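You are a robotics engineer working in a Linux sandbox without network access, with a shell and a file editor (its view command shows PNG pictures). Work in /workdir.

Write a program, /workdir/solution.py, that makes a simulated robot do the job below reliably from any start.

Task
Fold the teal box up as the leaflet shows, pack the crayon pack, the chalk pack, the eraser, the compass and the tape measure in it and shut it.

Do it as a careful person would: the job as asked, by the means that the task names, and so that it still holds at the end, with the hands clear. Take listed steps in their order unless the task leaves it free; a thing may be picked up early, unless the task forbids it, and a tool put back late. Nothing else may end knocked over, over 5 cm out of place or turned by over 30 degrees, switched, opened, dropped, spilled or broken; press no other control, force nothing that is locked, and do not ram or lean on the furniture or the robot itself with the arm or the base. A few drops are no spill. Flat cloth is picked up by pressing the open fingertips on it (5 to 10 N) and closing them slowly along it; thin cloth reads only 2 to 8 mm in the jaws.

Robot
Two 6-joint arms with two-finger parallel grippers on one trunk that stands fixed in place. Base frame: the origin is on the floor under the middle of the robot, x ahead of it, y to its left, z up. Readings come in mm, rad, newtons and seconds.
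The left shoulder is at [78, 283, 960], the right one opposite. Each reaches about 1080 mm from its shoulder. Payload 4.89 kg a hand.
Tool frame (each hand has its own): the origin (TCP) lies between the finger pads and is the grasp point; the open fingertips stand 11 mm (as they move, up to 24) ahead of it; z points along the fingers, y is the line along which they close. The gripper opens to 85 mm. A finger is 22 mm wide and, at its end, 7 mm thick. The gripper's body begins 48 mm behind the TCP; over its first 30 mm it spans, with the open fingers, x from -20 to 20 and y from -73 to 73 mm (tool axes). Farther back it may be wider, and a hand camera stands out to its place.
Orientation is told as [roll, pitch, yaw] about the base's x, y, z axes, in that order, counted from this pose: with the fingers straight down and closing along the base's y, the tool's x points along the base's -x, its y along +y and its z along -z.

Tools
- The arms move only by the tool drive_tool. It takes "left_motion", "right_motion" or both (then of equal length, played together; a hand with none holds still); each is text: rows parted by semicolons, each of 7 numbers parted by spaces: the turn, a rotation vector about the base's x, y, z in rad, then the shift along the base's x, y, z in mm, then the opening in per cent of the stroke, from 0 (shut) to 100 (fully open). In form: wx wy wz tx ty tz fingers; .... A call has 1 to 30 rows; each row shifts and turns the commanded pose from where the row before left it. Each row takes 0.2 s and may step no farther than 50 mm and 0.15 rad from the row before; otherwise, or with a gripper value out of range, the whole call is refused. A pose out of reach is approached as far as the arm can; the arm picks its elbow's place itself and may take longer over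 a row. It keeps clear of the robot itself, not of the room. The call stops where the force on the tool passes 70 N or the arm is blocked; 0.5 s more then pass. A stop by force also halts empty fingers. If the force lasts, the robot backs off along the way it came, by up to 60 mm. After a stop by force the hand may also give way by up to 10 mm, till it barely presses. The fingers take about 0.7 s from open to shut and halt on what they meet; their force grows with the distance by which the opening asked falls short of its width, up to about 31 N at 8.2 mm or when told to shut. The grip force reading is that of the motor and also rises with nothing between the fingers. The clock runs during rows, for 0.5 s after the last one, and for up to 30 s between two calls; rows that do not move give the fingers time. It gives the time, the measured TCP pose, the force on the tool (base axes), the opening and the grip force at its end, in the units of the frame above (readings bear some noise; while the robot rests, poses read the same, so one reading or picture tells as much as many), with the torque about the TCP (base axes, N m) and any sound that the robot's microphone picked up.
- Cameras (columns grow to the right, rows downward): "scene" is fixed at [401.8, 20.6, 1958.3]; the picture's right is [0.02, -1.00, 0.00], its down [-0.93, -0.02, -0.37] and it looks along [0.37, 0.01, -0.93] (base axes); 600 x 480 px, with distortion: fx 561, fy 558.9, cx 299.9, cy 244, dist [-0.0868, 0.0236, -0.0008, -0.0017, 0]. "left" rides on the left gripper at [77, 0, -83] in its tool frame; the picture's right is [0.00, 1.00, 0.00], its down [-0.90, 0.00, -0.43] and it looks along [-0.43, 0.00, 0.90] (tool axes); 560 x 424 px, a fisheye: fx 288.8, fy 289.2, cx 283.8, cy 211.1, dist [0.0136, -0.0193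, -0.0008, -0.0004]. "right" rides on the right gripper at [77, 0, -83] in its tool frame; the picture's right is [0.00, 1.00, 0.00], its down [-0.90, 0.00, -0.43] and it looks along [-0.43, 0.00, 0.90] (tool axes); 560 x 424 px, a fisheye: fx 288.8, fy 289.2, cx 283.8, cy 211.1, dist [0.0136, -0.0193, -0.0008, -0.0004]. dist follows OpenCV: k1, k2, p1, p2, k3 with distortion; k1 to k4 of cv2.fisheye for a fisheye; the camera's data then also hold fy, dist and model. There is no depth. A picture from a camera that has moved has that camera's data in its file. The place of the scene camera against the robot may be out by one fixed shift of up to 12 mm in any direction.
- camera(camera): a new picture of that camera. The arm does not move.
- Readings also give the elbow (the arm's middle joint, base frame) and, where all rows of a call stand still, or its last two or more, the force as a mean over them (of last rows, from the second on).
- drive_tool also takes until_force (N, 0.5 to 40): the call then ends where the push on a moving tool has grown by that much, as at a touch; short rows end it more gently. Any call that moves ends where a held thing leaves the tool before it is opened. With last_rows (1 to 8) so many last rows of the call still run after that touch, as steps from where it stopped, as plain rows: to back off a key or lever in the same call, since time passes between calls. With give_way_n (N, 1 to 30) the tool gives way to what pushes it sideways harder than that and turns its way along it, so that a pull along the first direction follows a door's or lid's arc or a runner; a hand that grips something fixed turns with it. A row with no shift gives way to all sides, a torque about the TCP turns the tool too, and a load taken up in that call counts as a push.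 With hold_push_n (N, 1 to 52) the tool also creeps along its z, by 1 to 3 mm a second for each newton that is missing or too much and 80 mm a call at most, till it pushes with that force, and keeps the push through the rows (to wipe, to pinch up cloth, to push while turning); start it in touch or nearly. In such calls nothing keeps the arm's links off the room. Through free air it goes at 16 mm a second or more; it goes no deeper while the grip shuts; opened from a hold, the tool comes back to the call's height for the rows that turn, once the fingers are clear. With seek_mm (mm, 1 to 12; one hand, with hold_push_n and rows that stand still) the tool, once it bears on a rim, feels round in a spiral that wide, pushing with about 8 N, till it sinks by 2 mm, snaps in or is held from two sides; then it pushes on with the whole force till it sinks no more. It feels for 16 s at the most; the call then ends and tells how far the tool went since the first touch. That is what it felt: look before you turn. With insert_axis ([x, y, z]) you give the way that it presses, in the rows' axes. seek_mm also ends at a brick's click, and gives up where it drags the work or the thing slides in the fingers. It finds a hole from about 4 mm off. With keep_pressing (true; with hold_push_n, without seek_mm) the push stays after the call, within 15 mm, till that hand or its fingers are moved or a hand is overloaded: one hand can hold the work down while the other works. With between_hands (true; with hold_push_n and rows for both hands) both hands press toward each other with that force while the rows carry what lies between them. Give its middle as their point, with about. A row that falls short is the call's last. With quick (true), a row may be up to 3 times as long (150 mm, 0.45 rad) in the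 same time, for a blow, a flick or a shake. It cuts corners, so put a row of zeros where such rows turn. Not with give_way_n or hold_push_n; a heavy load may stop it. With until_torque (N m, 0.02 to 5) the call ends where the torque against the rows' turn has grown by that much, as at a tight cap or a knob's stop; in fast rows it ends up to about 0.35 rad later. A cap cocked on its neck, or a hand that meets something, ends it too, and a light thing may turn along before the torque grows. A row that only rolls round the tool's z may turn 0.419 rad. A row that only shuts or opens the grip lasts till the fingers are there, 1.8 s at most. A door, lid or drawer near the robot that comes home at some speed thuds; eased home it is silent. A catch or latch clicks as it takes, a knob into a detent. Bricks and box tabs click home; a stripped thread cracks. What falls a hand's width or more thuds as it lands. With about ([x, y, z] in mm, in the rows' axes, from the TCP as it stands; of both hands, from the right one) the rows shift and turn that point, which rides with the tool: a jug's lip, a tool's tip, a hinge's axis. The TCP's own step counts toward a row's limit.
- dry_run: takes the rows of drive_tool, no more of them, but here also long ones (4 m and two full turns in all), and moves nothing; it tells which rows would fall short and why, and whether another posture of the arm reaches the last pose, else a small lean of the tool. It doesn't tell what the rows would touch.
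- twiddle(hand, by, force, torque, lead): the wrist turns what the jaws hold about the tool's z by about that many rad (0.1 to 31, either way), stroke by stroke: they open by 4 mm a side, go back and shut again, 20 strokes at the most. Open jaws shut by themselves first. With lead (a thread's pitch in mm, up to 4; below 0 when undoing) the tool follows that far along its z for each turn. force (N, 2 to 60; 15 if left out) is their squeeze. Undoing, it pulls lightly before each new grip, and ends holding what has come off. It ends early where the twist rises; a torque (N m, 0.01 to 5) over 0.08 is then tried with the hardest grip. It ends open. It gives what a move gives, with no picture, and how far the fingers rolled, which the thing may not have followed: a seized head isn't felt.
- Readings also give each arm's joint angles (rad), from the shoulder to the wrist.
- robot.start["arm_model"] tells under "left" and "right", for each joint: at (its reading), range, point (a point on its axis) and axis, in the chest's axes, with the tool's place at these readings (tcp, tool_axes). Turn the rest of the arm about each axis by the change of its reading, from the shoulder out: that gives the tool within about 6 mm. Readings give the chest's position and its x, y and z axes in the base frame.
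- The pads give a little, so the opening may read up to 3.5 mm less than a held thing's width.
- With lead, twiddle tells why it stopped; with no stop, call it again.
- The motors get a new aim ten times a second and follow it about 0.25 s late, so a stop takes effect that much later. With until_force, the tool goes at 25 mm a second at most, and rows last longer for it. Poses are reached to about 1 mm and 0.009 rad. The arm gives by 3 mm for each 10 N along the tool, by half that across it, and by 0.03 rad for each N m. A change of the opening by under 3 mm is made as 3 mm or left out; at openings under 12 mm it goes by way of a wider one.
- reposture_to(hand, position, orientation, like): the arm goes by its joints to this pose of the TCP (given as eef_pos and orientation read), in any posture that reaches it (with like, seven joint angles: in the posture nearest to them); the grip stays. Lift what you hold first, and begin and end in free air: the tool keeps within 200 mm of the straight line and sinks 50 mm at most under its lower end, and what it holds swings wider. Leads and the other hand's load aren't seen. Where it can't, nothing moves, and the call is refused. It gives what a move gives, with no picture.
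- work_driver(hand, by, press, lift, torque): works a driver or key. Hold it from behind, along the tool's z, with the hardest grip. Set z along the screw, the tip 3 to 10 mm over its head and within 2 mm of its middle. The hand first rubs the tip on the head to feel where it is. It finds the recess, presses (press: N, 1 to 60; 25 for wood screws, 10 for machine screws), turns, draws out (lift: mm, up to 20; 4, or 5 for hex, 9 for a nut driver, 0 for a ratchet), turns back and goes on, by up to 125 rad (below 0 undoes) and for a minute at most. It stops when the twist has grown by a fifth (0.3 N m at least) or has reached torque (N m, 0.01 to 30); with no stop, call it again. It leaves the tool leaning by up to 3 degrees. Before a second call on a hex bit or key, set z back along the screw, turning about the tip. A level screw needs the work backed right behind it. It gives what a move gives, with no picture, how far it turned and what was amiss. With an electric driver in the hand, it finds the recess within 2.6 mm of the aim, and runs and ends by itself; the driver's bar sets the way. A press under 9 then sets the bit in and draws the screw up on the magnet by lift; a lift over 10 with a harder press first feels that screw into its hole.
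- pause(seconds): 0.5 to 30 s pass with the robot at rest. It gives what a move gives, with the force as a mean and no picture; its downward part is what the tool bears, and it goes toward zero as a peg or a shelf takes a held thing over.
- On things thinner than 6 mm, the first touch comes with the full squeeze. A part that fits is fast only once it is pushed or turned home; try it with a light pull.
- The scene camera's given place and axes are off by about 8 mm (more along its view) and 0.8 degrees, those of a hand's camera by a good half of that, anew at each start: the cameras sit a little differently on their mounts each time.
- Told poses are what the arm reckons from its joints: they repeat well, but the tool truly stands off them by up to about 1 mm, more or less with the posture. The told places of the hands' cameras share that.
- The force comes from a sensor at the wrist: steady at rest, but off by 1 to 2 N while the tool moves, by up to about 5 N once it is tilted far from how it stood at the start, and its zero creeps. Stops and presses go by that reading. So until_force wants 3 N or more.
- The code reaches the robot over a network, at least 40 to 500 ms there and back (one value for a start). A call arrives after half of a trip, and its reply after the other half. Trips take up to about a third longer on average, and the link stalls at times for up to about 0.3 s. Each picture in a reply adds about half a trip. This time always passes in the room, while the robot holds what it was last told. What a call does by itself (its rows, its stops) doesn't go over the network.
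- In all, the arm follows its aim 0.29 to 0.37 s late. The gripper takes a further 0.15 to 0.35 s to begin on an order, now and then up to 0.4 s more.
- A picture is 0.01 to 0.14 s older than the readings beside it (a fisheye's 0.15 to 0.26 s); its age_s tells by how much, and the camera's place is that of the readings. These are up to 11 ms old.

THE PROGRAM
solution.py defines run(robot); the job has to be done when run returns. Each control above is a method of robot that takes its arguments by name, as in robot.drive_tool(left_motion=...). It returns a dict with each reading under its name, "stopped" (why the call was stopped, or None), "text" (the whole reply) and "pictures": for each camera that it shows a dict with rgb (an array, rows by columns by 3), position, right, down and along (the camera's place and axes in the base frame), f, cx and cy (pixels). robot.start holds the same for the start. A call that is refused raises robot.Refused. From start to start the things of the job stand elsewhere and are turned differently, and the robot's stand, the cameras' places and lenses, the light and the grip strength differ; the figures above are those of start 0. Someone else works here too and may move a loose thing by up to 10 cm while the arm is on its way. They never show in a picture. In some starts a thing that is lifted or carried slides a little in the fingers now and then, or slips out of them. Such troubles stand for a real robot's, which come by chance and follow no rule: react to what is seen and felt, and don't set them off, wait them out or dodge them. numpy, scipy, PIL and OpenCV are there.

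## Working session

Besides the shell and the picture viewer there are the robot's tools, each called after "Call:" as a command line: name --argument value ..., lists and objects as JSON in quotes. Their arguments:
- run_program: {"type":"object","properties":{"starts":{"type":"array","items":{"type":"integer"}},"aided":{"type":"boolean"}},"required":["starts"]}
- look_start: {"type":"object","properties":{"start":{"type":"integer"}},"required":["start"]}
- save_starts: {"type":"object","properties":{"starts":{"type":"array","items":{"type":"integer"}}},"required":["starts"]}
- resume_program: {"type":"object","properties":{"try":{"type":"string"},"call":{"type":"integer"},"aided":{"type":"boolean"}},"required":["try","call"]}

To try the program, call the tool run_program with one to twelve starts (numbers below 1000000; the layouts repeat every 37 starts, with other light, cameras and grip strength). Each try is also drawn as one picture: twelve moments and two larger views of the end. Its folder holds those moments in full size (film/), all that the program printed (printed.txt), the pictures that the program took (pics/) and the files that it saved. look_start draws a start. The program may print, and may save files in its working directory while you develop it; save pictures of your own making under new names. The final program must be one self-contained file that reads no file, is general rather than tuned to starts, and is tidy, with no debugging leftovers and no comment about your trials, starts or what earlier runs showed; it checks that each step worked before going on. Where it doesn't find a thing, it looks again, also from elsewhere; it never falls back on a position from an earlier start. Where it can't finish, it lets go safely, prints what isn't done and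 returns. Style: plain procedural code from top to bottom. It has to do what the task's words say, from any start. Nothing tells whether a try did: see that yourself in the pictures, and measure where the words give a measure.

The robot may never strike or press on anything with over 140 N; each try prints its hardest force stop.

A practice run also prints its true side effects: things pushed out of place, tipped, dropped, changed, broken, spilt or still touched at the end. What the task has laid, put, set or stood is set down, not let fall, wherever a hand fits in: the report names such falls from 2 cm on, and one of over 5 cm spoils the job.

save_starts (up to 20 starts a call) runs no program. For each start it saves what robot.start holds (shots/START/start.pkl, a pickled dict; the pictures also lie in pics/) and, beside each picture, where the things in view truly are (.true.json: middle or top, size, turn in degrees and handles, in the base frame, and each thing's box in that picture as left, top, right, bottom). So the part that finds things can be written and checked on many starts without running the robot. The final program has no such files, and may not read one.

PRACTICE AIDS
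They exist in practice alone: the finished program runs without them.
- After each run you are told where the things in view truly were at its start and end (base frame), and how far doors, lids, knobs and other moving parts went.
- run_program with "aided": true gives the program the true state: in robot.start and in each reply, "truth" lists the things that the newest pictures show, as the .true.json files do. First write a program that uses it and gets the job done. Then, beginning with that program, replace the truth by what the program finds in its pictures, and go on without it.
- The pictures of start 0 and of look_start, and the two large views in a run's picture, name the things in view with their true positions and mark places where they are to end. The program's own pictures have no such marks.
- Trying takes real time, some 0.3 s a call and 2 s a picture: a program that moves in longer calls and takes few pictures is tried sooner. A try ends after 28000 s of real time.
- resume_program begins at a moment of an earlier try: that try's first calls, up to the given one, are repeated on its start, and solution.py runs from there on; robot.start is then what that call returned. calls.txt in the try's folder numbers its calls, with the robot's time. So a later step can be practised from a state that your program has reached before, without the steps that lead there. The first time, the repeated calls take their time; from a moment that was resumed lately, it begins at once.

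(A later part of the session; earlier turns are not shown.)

```bash
cd /workdir; for s in 18 21 22 24 25 26 28 29; do echo == $s; dev/l 063 $s 'STAGE 5' 200 | grep  'DROP\|MEAS\|WAY\|PUT\|PRINT\|!!' | awk '/DROP/{p=1} p{print} /PUT.*t0 l.\) e.* True/&&/,3 y/{p=0}' | sed 's/array//; s/ \[(.*//' | tr '\n' '|' | sed 's/|DROP/\nDROP/g' | cut -c1-520; echo; done
```

```text
== 18
DROP compass vd 26 h 95|MEAS 390 compas(46,28,3 y0 t0 l1) err(0.0,-0.0,-0.5,0) T0|WAY ('right', ([0, 0, -18, 2]), 'e18 tw31')|PUT compas(44,34,3 y59 t0 l1) e18 True o 54.1
DROP crayon pack vd 67 h 93|MEAS 423 crayon(-40,98,3 y1 t0 l0) err(-0.3,0.5,0.0,-0) T0|WAY ('left', ([0 , 16.2, 0 , 2]), 'e18 tw28')|PUT crayon(-39,43,3 y-1 t0 l0) e18 True o 51.8
DROP chalk pack vd 218 h 95|MEAS 454 None None None|MEAS 462 chalk (54,735,19 y0 t3 l0) err(-4.4,-488.9,4.3,-1) T31|WAY ('left', ([0, 0, 0, 2]), 'e18 tw-20')|MEAS 478 chalk (55,734,19 y0 t3 l0) err(-4.4,-488.9,4.1,-1) T31|WAY ('left', ([0, 0, 0, 2]), 'e18 tw-21')|MEAS 494 chalk (55,734,21 y-1 t1 l0) err(-4.7,-488.4,2.5,0) T31|WAY ('left', ([0, 0, 0, 2]), 'e18 tw-21')|MEAS 510 chalk (55,735,19 y0 t4 l0) err(-4.2,-489.1,3.9,-1) T31|WAY ('left', ([0, 0, 0, 2]), 'e18 tw-21')|MEAS 526 chalk (55,734,20 y-1 t3 l0) err(-4.

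== 21
DROP tape measure vd -97 h 96|MEAS 380 tape m(38,-96,15 y0 t26 l0) err(-1.4,-1.8,-0.6,0) T44|WAY ('right', ([0, 0, -18, 2]), 'e18 tw50')|PUT tape m(43,-29,3 y-60 t0 l0) e18 True o 56.3
DROP eraser vd -63 h 92|MEAS 461 eraser(-17,-110,0 y172 t0 l0) err(-1.5,0.5,-0.5,-0) T180|WAY ('right', ([90, 0, -6, 2]), 'e16 tw59')|PUT eraser(-30,-47,3 y-180 t0 l0) e11 True o 62.7|

== 22
DROP tape measure vd -30 h 96|MEAS 360 tape m(-52,-39,0 y0 t9 l0) err(1.2,-1.8,2.2,0) T0|WAY ('right', ([0, 0, 24, 7]), 'e18 tw46')|PUT tape m(-43,-29,3 y45 t0 l0) e18 True o 56.0
DROP compass vd -17 h 96|MEAS 400 compas(200,-18,9 y0 t13 l0) err(0.9,0.9,-7.7,0) T5|WAY ('right', ([0, 0, -12, 2]), 'e18 tw7')|PUT compas(-44,34,3 y135 t0 l0) e17 True o 54.5
DROP crayon pack vd 197 h 93|MEAS 437 crayon(94,432,0 y48 t0 l0) err(0.1,3.5,0.0,-0) T0|WAY ('left', ([0 , -16.2, 0 , 2]), 'e18 tw47')|PUT crayon(39,43,3 y0 t0 l0) e18 True o 51.9
DROP chalk pack vd 295 h 100|MEAS 468 chalk (-39,333,0 y12 t0 l0) err(0.1,1.6,0.0,0) T0|WAY ('left', ([0 , 15.1, 12 , 7]), 'e17 tw18')|PUT chalk (37,-14,3 y0 t0 l0) e12 False o 0.0|MEAS 481 chalk (-37,329,0 y11 t0 l0) err(-0.2,2.2,0.0,0) T0|WAY ('left', ([0, 0, 6, 7]), 'e11 tw18')|PUT chalk (37,-14,3 y0 t0 l0) e12 True o 42.0
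DROP eraser vd -54 h 93|MEAS 514 eraser(30,-46,7 y0 t35 l1) err(0.5,-0.2,0.6,-0) T131|WAY None|WAY ('right', ([90, 0, -18, 2]), 'e11 tw62')|PUT eraser(30,-47,3 y-180 t0 l1) e14 True o 62.4|

== 24
DROP tape measure vd -95 h 96|MEAS 367 tape m(44,-114,4 y0 t16 l0) err(-0.2,-2.4,-4.1,0) T0|WAY ('right', ([0, 0, 18, 2]), 'e18 tw71')|PUT tape m(43,-29,3 y120 t0 l0) e17 True o 56.8
DROP compass vd -96 h 96|MEAS 398 compas(43,-126,0 y0 t0 l0) err(-0.5,-1.1,-0.5,0) T0|WAY ('right', ([0, 0, -18, 2]), 'e18 tw42')|PUT compas(44,34,3 y60 t0 l0) e18 True o 53.9
DROP crayon pack vd 132 h 93|MEAS 430 crayon(-33,146,3 y25 t0 l0) err(-1.6,0.4,0.0,-0) T0|WAY ('left', ([0 , 16.2, 0 , 2]), 'e18 tw49')|PUT crayon(-39,43,3 y0 t0 l0) e18 True o 51.9
DROP chalk pack vd 24 h 95|MEAS 462 None None None|MEAS 470 chalk (17,30,16 y2 t14 l0) err(-44.3,-1.0,5.4,2) T0|WAY ('right', ([0 , 7.6, -24 , 11]), 'e17 tw-23')|PUT chalk (-37,-12,3 y0 t0 l0) e14 True o 43.1
DROP eraser vd -41 h 92|MEAS 525 eraser(-11,-43,3 y172 t0 l1) err(-1.3,-0.5,0.0,-0) T90|WAY None|MEAS 533 eraser(-11,-44,3 y172 t0 l1) err(-1.2,-0.5,0.0,-0) T90|WAY None|MEAS 541 eraser(-11,-43,3 y172 t0 l1) err(-1.3,-0.6,0.0,-0) T90|WAY None|

== 25
DROP compass vd 20 h 96|MEAS 374 compas(46,33,2 y0 t9 l1) err(0.9,0.1,0.4,0) T0|WAY ('right', ([0, 0, -18, 11]), 'e18 tw36')|PUT compas(44,34,3 y45 t0 l1) e18 True o 54.8
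DROP crayon pack vd 139 h 93|MEAS 407 crayon(-5,171,3 y-2 t0 l0) err(0.4,0.6,0.0,-0) T0|WAY ('left', ([0 , 16.2, 0 , 2]), 'e18 tw26')|PUT crayon(-39,43,3 y0 t0 l0) e18 True o 52.0
DROP chalk pack vd 75 h 95|MEAS 441 chalk (-47,105,3 y174 t0 l1) err(0.9,0.8,0.0,0) T90|WAY ('right', ([0, 0, 0, 2]), 'e14 tw-36')|MEAS 455 chalk (-48,104,3 y174 t0 l1) err(0.0,0.7,0.0,0) T90|WAY ('right', ([0, 0, 0, 2]), 'e14 tw-36')|PUT chalk (-37,-12,3 y0 t0 l1) e18 True o 26.0|

== 26
DROP tape measure vd -69 h 96|MEAS 307 tape m(155,-228,0 y0 t0 l0) err(-0.4,-1.9,-0.5,0) T0|WAY ('right', ([0, 0, -18, 2]), 'e19 tw4')|PUT tape m(43,-29,3 y-61 t0 l0) e18 True o 56.8
DROP compass vd -2 h 96|MEAS 339 compas(33,-44,26 y0 t5 l0) err(0.0,0.6,-4.2,0) T0|WAY ('right', ([0, 0, -6, 7]), 'e18 tw65')|PUT compas(44,34,3 y44 t0 l0) e18 True o 54.0
DROP chalk pack vd 71 h 95|MEAS 389 chalk (-25,114,3 y169 t0 l1) err(1.1,1.0,0.0,-0) T90|WAY ('left', ([0, 0, 0, 2]), 'e18 tw15')|PUT chalk (-37,-12,3 y-1 t0 l1) e18 True o 26.0
DROP eraser vd -67 h 98|MEAS 421 eraser(-13,-97,0 y2 t0 l0) err(-0.5,0.4,-0.5,1) T0|WAY ('right', ([90, 0, 12, 11]), 'e15 tw-111')|PUT eraser(-30,-47,3 y-1 t0 l0) e18 True o 62.4|

== 28
DROP tape measure vd -33 h 96|MEAS 378 tape m(47,-40,2 y0 t22 l0) err(1.6,-1.1,0.8,0) T0|WAY ('right', ([0, 0, -18, 7]), 'e18 tw50')|PUT tape m(43,-29,3 y-61 t0 l0) e18 True o 57.2
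DROP compass vd -26 h 95|MEAS 409 compas(75,-55,38 y0 t51 l0) err(-0.4,-1.1,-1.0,0) T51|WAY ('left', ([0, 0, 30, 2]), 'e11 tw-106')|PUT compas(44,34,3 y-106 t0 l0) e18 True o 54.0
DROP crayon pack vd 44 h 93|MEAS 441 crayon(-28,70,26 y170 t23 l0) err(2.9,-0.7,-1.4,1) T29|WAY ('left', ([0 , 16.2, 0 , 2]), 'e18 tw18')|PUT crayon(-39,43,3 y-1 t0 l0) e18 True o 52.1
DROP eraser vd -74 h 92|MEAS 490 eraser(-22,-99,0 y-4 t0 l1) err(-1.1,0.5,0.0,-0) T90|WAY ('right', ([90, 0, 12, 11]), 'e17 tw-117')|PUT eraser(-30,-47,3 y-1 t0 l1) e13 True o 62.4|

== 29
DROP tape measure vd -100 h 96|MEAS 351 tape m(20,-112,0 y0 t19 l0) err(1.6,3.8,0.2,0) T0|WAY ('right', ([0, 0, -18, 2]), 'e18 tw72')|PUT tape m(43,-29,3 y-59 t0 l0) e18 True o 56.8
DROP compass vd -106 h 95|MEAS 382 compas(70,-120,0 y0 t0 l0) err(0.0,-0.2,-0.5,0) T0|WAY ('right', ([0, 0, -12, 2]), 'e18 tw59')|MEAS 398 compas(75,-191,0 y0 t0 l0) err(-0.1,-0.9,-0.5,0) T0|WAY ('right', ([0, 0, -12, 2]), 'e19 tw4')|PUT compas(44,34,3 y46 t0 l0) e18 True o 54.3
DROP eraser vd -106 h 92|MEAS 477 eraser(-18,-109,0 y157 t0 l0) err(-0.1,0.7,-0.5,-0) T0|WAY ('right', ([90, 0, -18, 11]), 'e16 tw49')|PUT eraser(-30,-49,3 y-179 t0 l0) e11 True o 62.7|
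```

```bash
cd /workdir; ls; ls dev src; wc -l src/*.py; cat dev/b
```

```text
dev
pics
runs
shots
solution.py
src
start0
v
dev:
P.py
__pycache__
avg.py
b
cam.py
debug.py
drops.pkl
edge.py
extra.py
extra_old_drop.py
geo.py
h
kin.py
l
lib.py
mont.py
room.py
st.py
sub.py
top.py
zoom.py

src:
a_head.py
b_shapes.py
c_see.py
d_move.py
e_look.py
f_fold.py
g_pack.py
h_shut.py
i_run.py
   43 src/a_head.py
  157 src/b_shapes.py
  153 src/c_see.py
  200 src/d_move.py
  138 src/e_look.py
  309 src/f_fold.py
  286 src/g_pack.py
   94 src/h_shut.py
   78 src/i_run.py
 1458 total
#!/bin/bash
# b [final | LAST [RESUME pickle]]
cd /workdir; cat src/[a-y]_*.py > solution.py
if [ "$1" != final ]; then cat dev/debug.py >> solution.py; echo "LAST=${1:-9}; RESUME='${2:+/workdir/runs/$2}'" >> solution.py; [ -f dev/extra.py ] && cat dev/extra.py >> solution.py; fi
python3 -m pyflakes solution.py 2>/dev/null | grep -v redefinition; python3 -c "import runpy; runpy.run_path('solution.py')"
```

```bash
cd /workdir; cat src/a_head.py src/b_shapes.py src/c_see.py
```

```text
"""Fold the teal mailer box, pack five things into it and shut it.

Box frame (mm): origin on the table under the middle of the box's floor, u away from the
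robot, v toward the lid, z up. Where the lid lies to the robot's right, the frame is a mirror
image and the hands swap their parts. Angles are in degrees; a fold angle is 0 when flat.
"""
import re
from types import SimpleNamespace

import cv2
import numpy as np
from scipy.spatial.transform import Rotation

TABLE = 740.0
U, V, Z = np.eye(3)
DOWN = np.diag([-1.0, 1.0, -1.0])
HANDS = ("left", "right")
SIDES = (("far", 1), ("near", -1))

# What the program knows as it goes: the last reply, the hands' aims, the box, the cameras.
S = SimpleNamespace()


class Trouble(Exception):
    """A step that could not be done."""


def sin(a):
    return np.sin(np.radians(a))


def cos(a):
    return np.cos(np.radians(a))


def turn(vector):
    return Rotation.from_rotvec(np.radians(vector)).as_matrix()


def wrap(a, period=360):
    return (a + period / 2) % period - period / 2


# ---------------------------------------------------------------- shapes

def slab(outline, low, high, cuts="", bare=False):
    """A convex slab as half-spaces, with points along its rims. Edges marked x are cuts without colour."""
    a = np.array(outline, float)
    step = np.roll(a, -1, 0) - a
    length = np.linalg.norm(step, axis=1)
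    along = step / length[:, None]
    out = along[:, ::-1] * (1, -1)
    out *= np.sign(((a - a.mean(0)) * out).sum(1))[:, None]
    planes, painted = np.zeros((18, 4)), np.full(18, not bare)
    planes[:2] = (0, 0, 1, high), (0, 0, -1, -low)
    planes[2:len(a) + 2, :2], planes[2:len(a) + 2, 3] = out, (out * a).sum(1)
    for i, mark in enumerate(cuts):
        painted[i + 2] = mark != "x"
        planes[i + 2, 3] += mark != "x"
    rim = [(*(a[i] + step[i] * (k + 0.5) / n), z, *along[i], 0)
           for i, n in enumerate(np.ceil(length / 9).astype(int)) for k in range(n) for z in (low, high)]
    return SimpleNamespace(planes=planes, painted=painted, rim=np.array(rim), outline=a)


def band(half0, v0, half1, v1):
    return [(-half0, v0), (half0, v0), (half1, v1), (-half1, v1)]


def disc(radius):
    return [(radius * cos(a), radius * sin(a)) for a in np.arange(0, 360, 22.5)]


def make_blank():
    """The panels of the box: name -> (shape, parent, a point of its crease, the way it sticks out)."""
    def panel(outline, cuts, parent=None, u=0, v=0, out=U):
        return slab(outline, 0, 3, cuts), parent, np.array([u, v, 1.5]), out

    panels = {
        "floor": panel(band(101.3, -78.2, 101.3, 75), "----"),
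        "front wall": panel(band(102, -78.2, 102, -126.2), "-x-x", "floor", 0, -78.2, -V),
        "wall top": panel(band(99, -126.2, 99, -133), "-x-x", "front wall", 0, -126.2, -V),
        "inner wall": panel(band(98.8, -133, 96, -178.2), "-xxx", "wall top", 0, -133, -V),
        "back wall": panel(band(101, 75, 101, 123), "-x-x", "floor", 0, 75, V),
        "lid": panel(band(97, 123, 97, 266), "----", "back wall", 0, 123, V),
        "label": (slab(band(87, 131, 87, 255), -0.2, 0.1, bare=True), "lid", Z, U),
        "flap": panel(band(92.3, 266, 81, 306.5), "-xxx", "lid", 0, 266, V)}
    for end, s in SIDES:
        side = np.array([(101.3, -75), (149.7, -75), (149.7, 71.5), (101.3, 71.5)]) * (s, 1)
        front = np.array([(106, -75), (147.7, -75), (147.7, -114), (138, -133.7), (106, -133.7)]) * (s, 1)
        back = np.array([(106, 71.5), (147.7, 71.5), (147.7, 107), (138, 127.2), (106, 127.2)]) * (s, 1)
        wing = np.array([(97, 260), (97, 129.5), (112, 136.5), (125.5, 152), (137.2, 175), (137.2, 244.5)]) * (s, 1)
        tab = np.array([(38, -178), (74, -178), (74, -181), (38, -181)]) * (s, 1)
        slot = np.array([(38.2, -73.5), (74.2, -73.5), (74.2, -68.5), (38.2, -68.5)]) * (s, 1)
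        panels[end + " slot"] = slab(slot, 2.9, 3.1, bare=True), "floor", Z, U
        panels[end + " tab"] = panel(tab, "-xxx", "inner wall", 0, -178, -V)
        panels[end + " side"] = panel(side, "-x--", "floor", s * 101.3, 0, s * U)
        panels[end + " front ear"] = panel(front, "-xxxx", end + " side", 0, -75, -V)
        panels[end + " back ear"] = panel(back, "-xxxx", end + " side", 0, 71.5, V)
        panels[end + " wing"] = panel(wing, "-xxxxx", "lid", s * 97, 0, s * U)
    return panels


PANELS = make_blank()


def block(length, width, height, tint):
    """A block lying flat, and standing on its long side."""
    return [((length, w, h), slab(band(length / 2, -w / 2, length / 2, w / 2), h - 0.5, h), tint)
            for w, h in ((width, height), (height, width))]


# The things to pack, and each way that they can lie: size, the part that the cameras go by, its colour.
THINGS = {
    "tape measure": [((50, 50, 19), slab(disc(25.3), 15, 16), "yellow")],
    "compass": [((48, 48, 17), slab(disc(20.5), 16, 17), "white"), ((48, 48, 17), slab(disc(24.3), 15, 16), "yellow")],
    "crayon pack": block(90, 46, 18, "orange"),
    "chalk pack": block(84, 36, 20, "white"),
    "eraser": block(56, 26, 17, "pink")}

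WOOD = np.array([180, 140, 100], np.float32)


def place(name, x, y, yaw=0.0, z=0.0, lie=0):
    """The pose of the box or a thing: where the middle of its underside is, and how it is turned."""
    return dict(name=name, x=x, y=y, z=z, yaw=yaw, pitch=0.0, roll=0.0, mirror=1, lie=lie)


def frame(q):
    """The axes and the origin of a pose."""
    axes = Rotation.from_euler("ZYX", [q["yaw"], q["pitch"], q["roll"]], degrees=True).as_matrix()
    return axes * (1, q["mirror"], 1), np.array([q["x"], q["y"], TABLE + q["z"]])


def size(q):
    return THINGS[q["name"]][q["lie"]][0]


def is_round(q):
    return q["name"] in THINGS and size(q)[0] == size(q)[1]


def colour(q):
    return THINGS[q["name"]][q["lie"]][2] if q["name"] in THINGS else "teal"


def apart(a, b):
    return np.hypot(a["x"] - b["x"], a["y"] - b["y"])


def tilt(q):
    return np.hypot(q["pitch"], q["roll"])


def body(q):
    """Points all over the underside and the top of a thing."""
    length, width, height = size(q)
    flat = [(a * length / 8, b * width / 4) for a in range(-4, 5) for b in range(-2, 3)]
    if is_round(q):
        flat = [*disc(length / 2), *disc(length / 4)[::4]]
    rot, origin = frame(q)
    return np.array([(x, y, z) for z in (0, height) for x, y in flat]) @ rot.T + origin


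def bodies(but=None):
    return np.vstack([np.zeros((0, 3)), *(body(q) for name, q in S.things.items() if q and name != but)])


def parts(q):
    """The slabs of the box or thing, each with its turn and shift in the base frame."""
    base = frame(q)
    if q["name"] in THINGS:
        return [(THINGS[q["name"]][q["lie"]][1], *base)]
    placed = {}
    for name, (shape, parent, crease, out) in PANELS.items():
        rot, shift = placed[parent][1:] if parent else base
        fold = turn(np.array([out[1], -out[0], 0]) * q.get(name, 0))
        placed[name] = shape, rot @ fold, shift + rot @ (crease - fold @ crease)
    return list(placed.values())


def cast(q, origin, points):
    """For the rays from origin through points: how far they get, and whether they meet colour."""
    placed = parts(q)
    count = max(len(shape.outline) for shape, _, _ in placed) + 2
    normals = np.array([shape.planes[:count, :3] @ rot.T for shape, rot, _ in placed])
    gaps = np.array([shape.planes[:count, 3] - n @ (origin - shift) for (shape, _, shift), n in zip(placed, normals)])
    rays = points - origin
    rays /= np.linalg.norm(rays, axis=1, keepdims=True)
    rates = (rays @ normals.reshape(-1, 3).T).reshape(len(rays), *gaps.shape)
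    with np.errstate(divide="ignore", invalid="ignore"):
        times = gaps / rates
    entries = np.where(rates < 0, times, -np.inf)
    depth = entries.max(2)
    depth[(depth > np.where(rates > 0, times, np.inf).min(2)) | (depth < 0)] = np.inf
    first = depth.argmin(1)
    face = entries[np.arange(len(rays)), first].argmax(1)
    depth = depth.min(1)
    return depth, np.array([shape.painted for shape, _, _ in placed])[first, face] & np.isfinite(depth)


# ---------------------------------------------------------------- seeing

def eye(pic, q):
    """Place and axes of a picture's camera, with the correction of its mount that q or S holds."""
    mount = np.array([q.get((pic["camera"], i), S.mounts.get((pic["camera"], i), 0.0)) for i in range(8)])
    axes = np.array([pic["right"], pic["down"], pic["along"]], float)
    return pic["position"] + mount[:3] @ axes + (*mount[6:], 0), turn(mount[3:6]) @ axes


def project(pic, q, points):
    origin, axes = eye(pic, q)
    x, y, z = np.moveaxis((points - origin) @ axes.T, -1, 0)
    k = pic["dist"]
    if pic["model"] == "fisheye":
        r = np.hypot(x, y) + 1e-9
        t = np.arctan2(r, z)
        scale = t * np.polyval([k[3], k[2], k[1], k[0], 1], t * t) / r
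        a, b = x * scale, y * scale
    else:
        x, y = x / z, y / z
        r = x * x + y * y
        scale = np.polyval([k[4], k[1], k[0], 1], r)
        a = x * scale + 2 * k[2] * x * y + k[3] * (r + 2 * x * x)
        b = y * scale + 2 * k[3] * x * y + k[2] * (r + 2 * y * y)
    return np.stack([pic["cx"] + pic["f"] * a, pic["cy"] + pic["fy"] * b], -1)


def sample(image, pixels, outside=0):
    pixels = pixels.astype(np.float32)
    return cv2.remap(image, pixels[..., 0], pixels[..., 1], cv2.INTER_LINEAR, borderValue=outside)


def ramp(value, low, high):
    return np.clip((value - low) / (high - low), 0, 1).astype(np.float32)


def prepare(pic, camera):
    """Add to a picture how much each pixel looks like each colour, and where the grippers hide things."""
    rgb = cv2.GaussianBlur(pic["rgb"].astype(np.float32), (0, 0), 0.7)
    hue = -np.diff(np.log(rgb + 6), axis=2)
    wood = rgb[(np.linalg.norm(hue + np.diff(np.log(WOOD)), axis=2) < 0.17) & (rgb[..., 0] > 70)]
    if len(wood) > 4000:
        rgb *= WOOD / np.median(wood, 0)
    red, green, blue = np.moveaxis(rgb, -1, 0)
    teal = ramp((green - red) / (green + red + 12), 0.04, 0.34) * (blue > 0.7 * green - 3)
    rg, gb = np.log((red + 6) / (green + 6)), np.log((green + 6) / (blue + 6))
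    like = {"orange": ramp(rg, 0.36, 0.52) * ramp(gb, 0.2, 0.4),
            "pink": ramp(rg - gb, 0.08, 0.3) * ramp(gb, 0.45, 0.3),
            "yellow": ramp(gb - 1.3 * rg, 0.2, 0.45) * ramp(gb, 0.35, 0.6),
            "white": ramp(rg, -0.6, -0.25) * ramp(rg + gb, 0.44, 0.2) * ramp(rg - gb, 0.35, 0.2)}
    for tint in like.values():
        # Only a thing's top counts: its flanks are darker.
        tint *= ramp(red / np.maximum(70, cv2.dilate(red * tint, np.ones((15, 15)))), 0.35, 0.85)
    like["teal"] = teal
    dark = ((rgb.max(2) < 42) & (teal < 0.4)).astype(np.uint8)
    hidden = cv2.dilate(cv2.morphologyEx(dark, cv2.MORPH_OPEN, np.ones((7, 7))), np.ones((9, 9)))
    return dict(pic, camera=camera, like=like, chroma=(green + blue) / 2 - red, hidden=hidden)


def search(pic, q, reach, yaws):
    """Where, within reach of q and at one of the yaws, its silhouette matches best: (score, pose)."""
    cell, half, height = (2, 60, size(q)[2] - 4) if q["name"] in THINGS else (5, 330, 3)

    def grid(span):
        x, y = np.meshgrid(*[np.arange(-(span // cell), span // cell + 1) * cell] * 2, indexing="ij")
        return np.stack([q["x"] + x, q["y"] + y, np.full(x.shape, TABLE + q["z"] + height)], -1)

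    area, patch = grid(half + reach), grid(half)
    seen = sample(pic["like"][colour(q)], project(pic, q, area))
    for twin in S.things.values():
        if is_round(q) and twin and is_round(twin) and twin["name"] != q["name"] and colour(twin) == colour(q):
            seen[np.hypot(area[..., 0] - twin["x"], area[..., 1] - twin["y"]) < 24] = 0
    best = -1, q
    for yaw in yaws:
        mask = cast(dict(q, yaw=yaw), eye(pic, q)[0], patch.reshape(-1, 3))[1].reshape(patch.shape[:2])
        mask = mask.astype(np.float32)
        ring = cv2.dilate(mask, np.ones((9, 9))) - mask
        scores = cv2.matchTemplate(seen, mask / mask.sum() - ring / ring.sum(), cv2.TM_CCORR)
        i, j = (np.array(np.unravel_index(scores.argmax(), scores.shape)) - len(scores) // 2) * cell
        if scores.max() > best[0]:
            best = float(scores.max()), dict(q, x=q["x"] + i, y=q["y"] + j, yaw=yaw)
    return best


def rim_points(q, shift=0):
    return np.vstack([(shape.rim[:, :3] + shift * shape.rim[:, 3:]) @ rot.T + at for shape, rot, at in parts(q)])


def outline(pic, q):
    """The rim points at which the picture should show the colour end, and the way out of it."""
    origin, points = eye(pic, q)[0], rim_points(q)
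    rays = points - origin
    dist = np.linalg.norm(rays, axis=1)
    across = np.cross(rays, rim_points(q, 1) - points)
    across /= np.linalg.norm(across, axis=1, keepdims=True) + 1e-9
    wide = across * (1.4 * dist / pic["f"])[:, None]
    depth, met = cast(q, origin, np.vstack([points - wide, points - across / 8, points + across / 8, points + wide]))
    depth, met = depth.reshape(4, -1), met.reshape(4, -1)
    sign = met[1].astype(int) - met[2]
    pixels = project(pic, q, points)
    keep = (sign != 0) & (met[0] == met[1]) & (met[2] == met[3]) & (abs(depth[1:3].min(0) - dist) < 5)
    keep &= sample(pic["hidden"], pixels[None], 1)[0] == 0
    tangent = project(pic, q, rim_points(q, 1)) - pixels
    out = tangent[:, ::-1] * (1, -1) / (np.linalg.norm(tangent, axis=1, keepdims=True) + 1e-9)
    out *= np.sign(((project(pic, q, points + across * sign[:, None]) - pixels) * out).sum(1))[:, None]
    return np.flatnonzero(keep), pixels[keep], out[keep]


def edges(pic, q, pixels, out, reach):
    """How many pixels outward the colour really ends at each of these points; nan where it doesn't."""
    if not len(pixels):
        return np.zeros(0)
    offsets = np.arange(-reach - 3, reach + 3.1, 0.5)
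    lines = pixels[:, None] + out[:, None] * offsets[:, None]
    like = sample(pic["like"][colour(q)], lines)
    fall = (like[:, :-6] - like[:, 6:])[:, 3:-3] * (sample(pic["hidden"], lines, 1)[:, 6:-6] == 0)
    at = (fall * (1 - 0.4 * abs(offsets[6:-6]) / reach)).argmax(1)
    rows = np.arange(len(at))[:, None]
    sharp = sample(pic["chroma"], lines) if colour(q) == "teal" else like
    near = at[:, None] + 6 + np.arange(-4, 5)
    slope = np.maximum(sharp[rows, near - 1] - sharp[rows, near + 1], 0) ** 2 + 1e-9
    return np.where(fall[rows[:, 0], at] > 0.35, (slope * offsets[near]).sum(1) / slope.sum(1), np.nan)


def agreement(pic, q, reach=2):
    """How many of the outline's points the picture bears out, and how many it should."""
    index, pixels, out = outline(pic, q)
    return int((abs(edges(pic, q, pixels, out, reach)) <= reach).sum()), len(index)


def fit(pics, q, spread, reaches=(12, 7, 4, 3, 2)):
    """Adjust the entries of q named in spread, each about that unsure, till the outline meets the edges."""
    names, sigma = list(spread), np.array(list(spread.values()), float)
    prior, q = np.array([q[n] for n in names], float), dict(q)
    for reach in reaches:
        errors, slopes = [], []
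        for pic in pics:
            index, pixels, out = outline(pic, q)
            offset = edges(pic, q, pixels, out, reach)
            ok = np.isfinite(offset)
            moved = [{**q, n: q[n] + 0.05} for n in names]
            shifts = [project(pic, m, rim_points(m)[index[ok]]) - pixels[ok] for m in moved]
            slopes.append(np.array([(s * out[ok]).sum(1) / 0.05 for s in shifts]).T)
            errors.append(offset[ok])
        errors, slopes = np.concatenate(errors), np.vstack(slopes)
        pull, change = (prior - [q[n] for n in names]) / sigma ** 2, np.zeros(len(names))
        for scale in (reach, reach / 2, reach / 4, reach / 4):
            weighted = slopes.T / (1 + ((errors - slopes @ change) / scale) ** 2) ** 2
            change = np.linalg.solve(weighted @ slopes + np.diag(sigma ** -2), weighted @ errors + pull)
        q.update({n: q[n] + c for n, c in zip(names, change)})
    return q
```

```bash
cd /workdir; cat src/d_move.py src/e_look.py
```

```text
# ---------------------------------------------------------------- moving

def pose(hand):
    """The hand's measured place and axes, corrected so that both arms agree."""
    offset = [S.mounts.get((hand, 6), 0), S.mounts.get((hand, 7), 0), 0]
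    axes = Rotation.from_euler("xyz", S.reply[hand + "_orientation"]).as_matrix() @ DOWN
    return np.add(S.reply[hand + "_eef_pos"], offset), axes


def force(hand):
    """The force on the hand, in the box's axes."""
    return S.reply[hand + "_ft_force"] @ frame(S.box)[0]


def settle(hand):
    S.aim[hand] = (*pose(hand), S.aim[hand][2])


def other(hand):
    return HANDS[hand == "left"]


def shoulder(hand):
    """Where the arm's first axis stands."""
    return np.array([60, 420 if hand == "left" else -420, 960])


def heading(vector):
    return np.degrees(np.arctan2(vector[1], vector[0]))


def twist(hand, stop):
    """How far the wrist is turned at a waypoint."""
    return wrap(heading(-stop[1][:, 0]) - heading(stop[0] - shoulder(hand)))


def spare(hand, point, axes):
    """By how much the arm could stretch beyond this pose."""
    wrist = point - 242 * axes[:, 2] - shoulder(hand)
    out = np.hypot(*wrist[:2])
    slant = np.arctan2(axes[:2, 2] @ wrist[:2] / out, -axes[2, 2])
    return 817 - np.hypot(np.sqrt(max(0, out ** 2 - 134 ** 2)) - 100 * np.cos(slant), wrist[2] - 100 * np.sin(slant))


def eased(hand, stop):
    """The waypoint, leaning about the fingertips toward the shoulder as far as the arm's length demands."""
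    point, axes, width = stop
    end, hinge = point + 22 * axes[:, 2], np.cross(point - shoulder(hand), Z)
    for degrees in range(40):
        if spare(hand, point, axes) > (10 if degrees else 6):
            break
        axes = turn(hinge / np.linalg.norm(hinge)) @ axes
        point = end - 22 * axes[:, 2]
    return point, axes, width


def plan(ways, step):
    """For each hand, the rows that take it through its waypoints, and the aim after each row."""
    rows, last = {hand: [] for hand in ways}, dict(S.aim)
    for stops in zip(*[[eased(hand, stop) for stop in ways[hand]] for hand in ways]):
        legs = {hand: (stop[0] - last[hand][0], Rotation.from_matrix(stop[1] @ last[hand][1].T).as_rotvec(), stop[2])
                for hand, stop in zip(ways, stops)}
        count = 1 + int(max(max(np.linalg.norm(d) / step, np.linalg.norm(w) / 0.145) for d, w, _ in legs.values()))
        for hand, (shift, spin, width) in legs.items():
            for _ in range(count):
                last[hand] = last[hand][0] + shift / count, turn(np.degrees(spin) / count) @ last[hand][1], width
                row = " ".join(f"{x:.5f}" for x in (*spin / count, *shift / count, width / 0.85))
                rows[hand].append((row, last[hand]))
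    return rows


def move(ways, step=45, **options):
    """Take each hand through its waypoints (place, axes, opening). Tells why it stopped early, if it did."""
    for _ in range(60):
        rows = plan(ways, step)
        S.reply = S.robot.drive_tool(**{hand + "_motion": ";".join(row for row, _ in rows[hand][:30]) for hand in ways},
                                     **options)
        text, stopped = S.reply["text"], S.reply["stopped"]
        S.clicks += text.count("click")
        early = re.search(r"(?:stopped in|as the arm can:) row (\d+)", text)
        for hand in ways:
            done = int(early[1]) if early else min(30, len(rows[hand]))
            S.aim[hand] = rows[hand][done - 1][1]
            if early or stopped or "hold_push_n" in options:
                settle(hand)
        if stopped and not ("left the tool" in stopped or "as was asked" in stopped):
            raise Trouble(stopped)
        if stopped and (S.carrying or options):
            return stopped
        ways = {hand: [stop for _, stop in rows[hand][done - bool(stopped):]] for hand in ways}
        if not any(ways.values()):
            return None
    raise Trouble("an arm does not get where it should")


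def go(hand, *stops, **options):
    return move({hand: stops}, **options)


def wait(seconds):
    if seconds >= 0.5:
        S.reply = S.robot.pause(seconds=seconds)


def lean(hand, own=0, away=0, yaw=0):
    """Tool axes in the box frame, the wrist leaning to the hand's own side and away from the robot."""
    return turn([own if hand == S.front else -own, away, 0]) @ turn(Z * yaw) @ DOWN


def ahead(width):
    """How far the fingertips stand ahead of the TCP at an opening."""
    return np.interp(width, [0, 20, 40, 60, 85], [24.5, 24, 22, 18.5, 11])


def tip(point, axes, width=0, pad=0, q=None):
    """The waypoint that puts the fingertips at a point of the box (or of q); with pad, that pad's tip."""
    q = q or S.box
    rot, origin = frame(q)
    return origin + rot @ (point - axes @ (0, pad * width / 2, ahead(width))), rot @ axes * (1, q["mirror"], 1), width


def touch(point, axes, *ways, q=None):
    """The waypoint at which the shut fingertips reach just up to a point, along each of the given ways."""
    return tip(point - sum(n * (11 * abs(n @ axes[:, 0]) + 6 * abs(n @ axes[:, 1])) for n in ways), axes, q=q)


def shifted(stop, by, width=None):
    return stop[0] + frame(S.box)[0] @ by, stop[1], stop[2] if width is None else width


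def raised(stop, height=110):
    return shifted(stop, Z * max(0, TABLE + height - stop[0][2]))


def backed(stop, by):
    return stop[0] - stop[1][:, 2] * by, *stop[1:]


def travel(hand, stop, height, step=45):
    """Go up and across to above a waypoint, turning the wrist the way round that it can."""
    start, end = raised(shifted(S.aim[hand], Z * 20), height), raised(stop, height)
    spin = np.diff([twist(hand, p) + heading(p[0] - shoulder(hand)) for p in (start, end)])[0]
    middle = (start[0] + end[0]) / 2, turn(Z * spin / 2) @ start[1], end[2]
    go(hand, shifted(S.aim[hand], Z * 20), start, middle, end, end, step=step)


def feel_down(stops):
    """Lower hands to their waypoints, slowly from the height at which a loose thing could be in the way."""
    low = max(TABLE + 28 - backed(stop, -ahead(stop[2]))[0][2] for stop in stops.values())
    if low > 0:
        move({hand: [shifted(stop, Z * low)] * 2 for hand, stop in stops.items()})
        if move({hand: [stop] for hand, stop in stops.items()}, until_force=12):
            raise Trouble("something lies in the way")


def enter(hand, first, *stops, height=110):
    """Go up, across at that height and down to the first waypoint; once there, on through the others."""
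    go(hand, raised(S.aim[hand], height), raised(first, height))
    feel_down({hand: first})
    go(hand, *[first] * (4 if stops else 1), *stops)


def press(hand, push):
    """Press straight down with that force, till the hand is moved again."""
    for _ in range(3):
        go(hand, *[S.aim[hand]] * 6, hold_push_n=push, keep_pressing=True, insert_axis=[0, 0, -1])
        if force(hand)[2] > 0.7 * push:
            S.holder = hand
            return
    raise Trouble("the box could not be held down")


def hold(hand, point, push, own=30):
    """Pin the box to the table with the shut fingers, till the hand is moved again."""
    axes = lean(hand, own)
    enter(hand, touch(point + Z * 2, axes, -Z), height=max(110, point[2] + 70))
    press(hand, push)


def let_go(hand, height=130):
    S.holder = None
    go(hand, shifted(S.aim[hand], Z * 25), shifted(S.aim[hand], Z * 45))
    settle(hand)
    go(hand, raised(S.aim[hand], height))


def aside(hand, height=200):
    """Take a hand out of the other's way."""
    enter(hand, tip((-60, 360 if hand == S.back else -260, height), lean(hand, 10)), height=height)


def park(*hands):
    """Take these hands, or both, well out of the way and out of the scene camera's view."""
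    homes = {hand: np.array([400, shoulder(hand)[1], 1000]) for hand in hands or HANDS}
    ways = {hand: [raised(S.aim[hand], 240), (home, DOWN, 0)]
            for hand, home in homes.items() if np.linalg.norm(S.aim[hand][0] - home) > 5}
    if ways:
        move(ways)


# ---------------------------------------------------------------- looking

def snap(camera):
    return prepare(S.robot.camera(camera=camera)["pictures"][camera], camera)


def view(hand, stop, height=0):
    """A picture from a waypoint in free air."""
    go(hand, raised(S.aim[hand], height), raised(stop, height), stop, stop)
    if np.linalg.norm(pose(hand)[0] - stop[0]) > 1.2:
        settle(hand)
    return snap(hand)


def merit(pic, q):
    found, expected = agreement(pic, q, 3)
    return 1.5 * found - 0.5 * expected


def fit_box(pic, q, doubts):
    """The box as a picture shows it, or None. doubts: for some folds, the angles that they may have."""
    spread = {"x": 8, "y": 8, "yaw": 2, **{name: 3 for name in PANELS if q[name] != 0}, **dict.fromkeys(doubts, 8)}
    if doubts:
        q = {**q, **{name: np.mean(span) for name, span in doubts.items() if not span[0] <= q[name] <= span[-1]}}
        q = fit([pic], q, {"x": 8, "y": 8, "yaw": 2}, (10, 5, 3))
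    for _ in range(1 + (len(doubts) > 1)):
        for name, angles in doubts.items():
            q = max(({**q, name: float(angle)} for angle in angles), key=lambda guess: merit(pic, guess))
    q = fit([pic], q, spread, (5, 4, 3, 2) if doubts else (12, 7, 4, 3, 2))
    found, expected = agreement(pic, q)
    return q if found > max(40, 0.6 * expected) else None


def look(hand, v, *cases, height=110):
    """Measure where the box is and how it is folded, from above the given v; look further if it has moved.

    Each case is one way that the box may be folded, given as the doubts of fit_box.
    """
    def best(start):
        starts = [dict(start, y=start["y"] + dy) for dy in ((0, -18, 18) if len(cases) > 2 else (0,))]
        fits = [fit_box(pic, q, doubts) for q in starts for doubts in cases or [{}]]
        return max(filter(None, fits), key=lambda q: merit(pic, q), default=None)

    for u, dv, z in ((-15, 0, 215), (-50, 30 if hand == S.back else -30, 260)):
        pic = view(hand, tip((u, v + dv, z), lean(hand, 10, -5)), height)
        q = best(S.box) or best(search(pic, S.box, 130, S.box["yaw"] + np.arange(-30, 31, 4))[1])
        if q:
            S.box = q
            return pic
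    raise Trouble("the box is not to be seen as it should be")


def unsure(q, **spread):
    """The spread for fitting a thing; a round thing's yaw does not show."""
    return {"x": 8, "y": 8, **spread, **({} if is_round(q) else {"yaw": 10})}


def find_thing(pic, guess, reach):
    """Where a picture shows the thing, within reach of the guess and taken to lie level, or None."""
    finds = []
    for lie in range(len(THINGS[guess["name"]])):
        q = dict(guess, lie=lie, pitch=0.0, roll=0.0)
        score, q = search(pic, q, reach, [0] if is_round(q) else range(0, 180, 10))
        q = fit([pic], q, unsure(q), (4, 2) if pic["camera"] == "scene" else (9, 5, 3))
        if score > (0.45 if colour(q) == "white" else 0.2):
            finds.append(dict(q, score=score))
    return max(finds, key=lambda q: q["score"], default=None)


def measure(pics, guess):
    """The full pose of a thing, which may lean on something, from pictures of it; None if they do not agree."""
    def share(q):
        found, expected = np.sum([agreement(pic, q) for pic in pics], 0)
        return found / (expected + 4)

    finds = []
    for lie in range(len(THINGS[guess["name"]])):
        for roll, pitch in ((0, 0), (25, 0), (-25, 0), (0, 20), (0, -20)):
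            q = dict(guess, lie=lie, roll=roll, pitch=pitch, z=guess["z"] + (abs(roll) + abs(pitch)) / 2.5)
            q = fit(pics, search(pics[0], q, 16, [q["yaw"]])[1], unsure(q, z=12), (20, 10))
            finds.append(fit(pics, q, unsure(q, z=10, pitch=12, roll=12), (10, 6, 4, 3)))
    q = max(finds, key=share)
    under = frame(q)[1]
    ground = 3.0 * np.isfinite(cast(S.box, under + (1, 2, 300), under[None])[0][0])
    level = fit(pics, dict(q, z=ground, pitch=0.0, roll=0.0), unsure(q), (6, 4, 3))
    if (tilt(q) < 8 and abs(q["z"] - ground) < 4.5) or share(level) > share(q) - 0.03:
        q = level
    return q if share(q) > 0.5 else None


def survey(pic, name):
    """Look for a thing all over the part of the table that the arms reach."""
    finds = [find_thing(pic, place(name, 790, y), 240) for y in (-460, 0, 460)]
    return max(filter(None, finds), key=lambda q: q["score"], default=None)


def find_blank():
    """Find the flat box, and by it learn how the cameras really sit."""
    S.mounts = {}
    for _ in range(3):
        park()
        scene = snap("scene")
        score, q = search(scene, {**place("box", 800, 0), **dict.fromkeys(PANELS, 0.0)}, 320, range(0, 360, 6))
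        if score > 0.6:
            break
    else:
        raise Trouble("the flat box was not found")
    q = fit([scene], q, {"x": 20, "y": 20, "yaw": 5}, (6, 4, 2))
    q["mirror"] = 1 if abs(wrap(q["yaw"])) < 90 else -1
    q["yaw"] = wrap(q["yaw"], 180)
    S.back, S.front = HANDS[::q["mirror"]]
    S.box = dict(q, x=min(q["x"], 770), yaw=0.0)
    pics = []
    for hand, v, side in ((S.front, -60, -1), (S.back, 150, 1)):
        for point, axes in (((-15, v, 215), lean(hand, 10, -5)), ((-10, v + 50, 150), lean(hand, 0, -5, -80)),
                            ((-10, v, 110), lean(hand, 10, -5)), ((-10, v - 50, 150), lean(hand, 0, -5, 80))):
            pics.append(view(hand, tip(point, axes)))
        aside(hand)
    q = search(pics[0], q, 130, q["yaw"] + np.arange(-30, 31, 3))[1]
    spread = {(hand, i): s for hand in HANDS for i, s in enumerate([4, 4, 5, 0.4, 0.4, 0.4, 1.5, 1.5])}
    q = fit(pics, {**q, **dict.fromkeys(spread, 0.0)}, {**spread, "x": 20, "y": 20, "yaw": 5}, (16, 12, 8, 5, 3, 2, 2))
    if any(found < 0.6 * expected for found, expected in (agreement(pic, q) for pic in pics)):
        raise Trouble("the hands' pictures of the flat box do not agree")
    S.mounts = {key: q.pop(key) for key in spread}
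    S.box = q
    seen = search(scene, q, 60, [q["yaw"]])[1]
    S.mounts.update({("scene", 6): q["x"] - seen["x"], ("scene", 7): q["y"] - seen["y"]})
    spread = {("scene", i): s for i, s in enumerate([6, 6, 12, 0.5, 0.5, 0.8])}
    seen = fit([scene], {**q, **dict.fromkeys(spread, 0.0)}, spread, (6, 4, 2))
    S.mounts.update({key: seen[key] for key in spread})
    for name in THINGS:
        S.things[name] = survey(scene, name)
    places = np.array([(each["x"], each["y"]) for each in (q, *S.things.values()) if each])
    S.stretch = places.min(0), places.max(0)
    for hand in HANDS:
        settle(hand)
```

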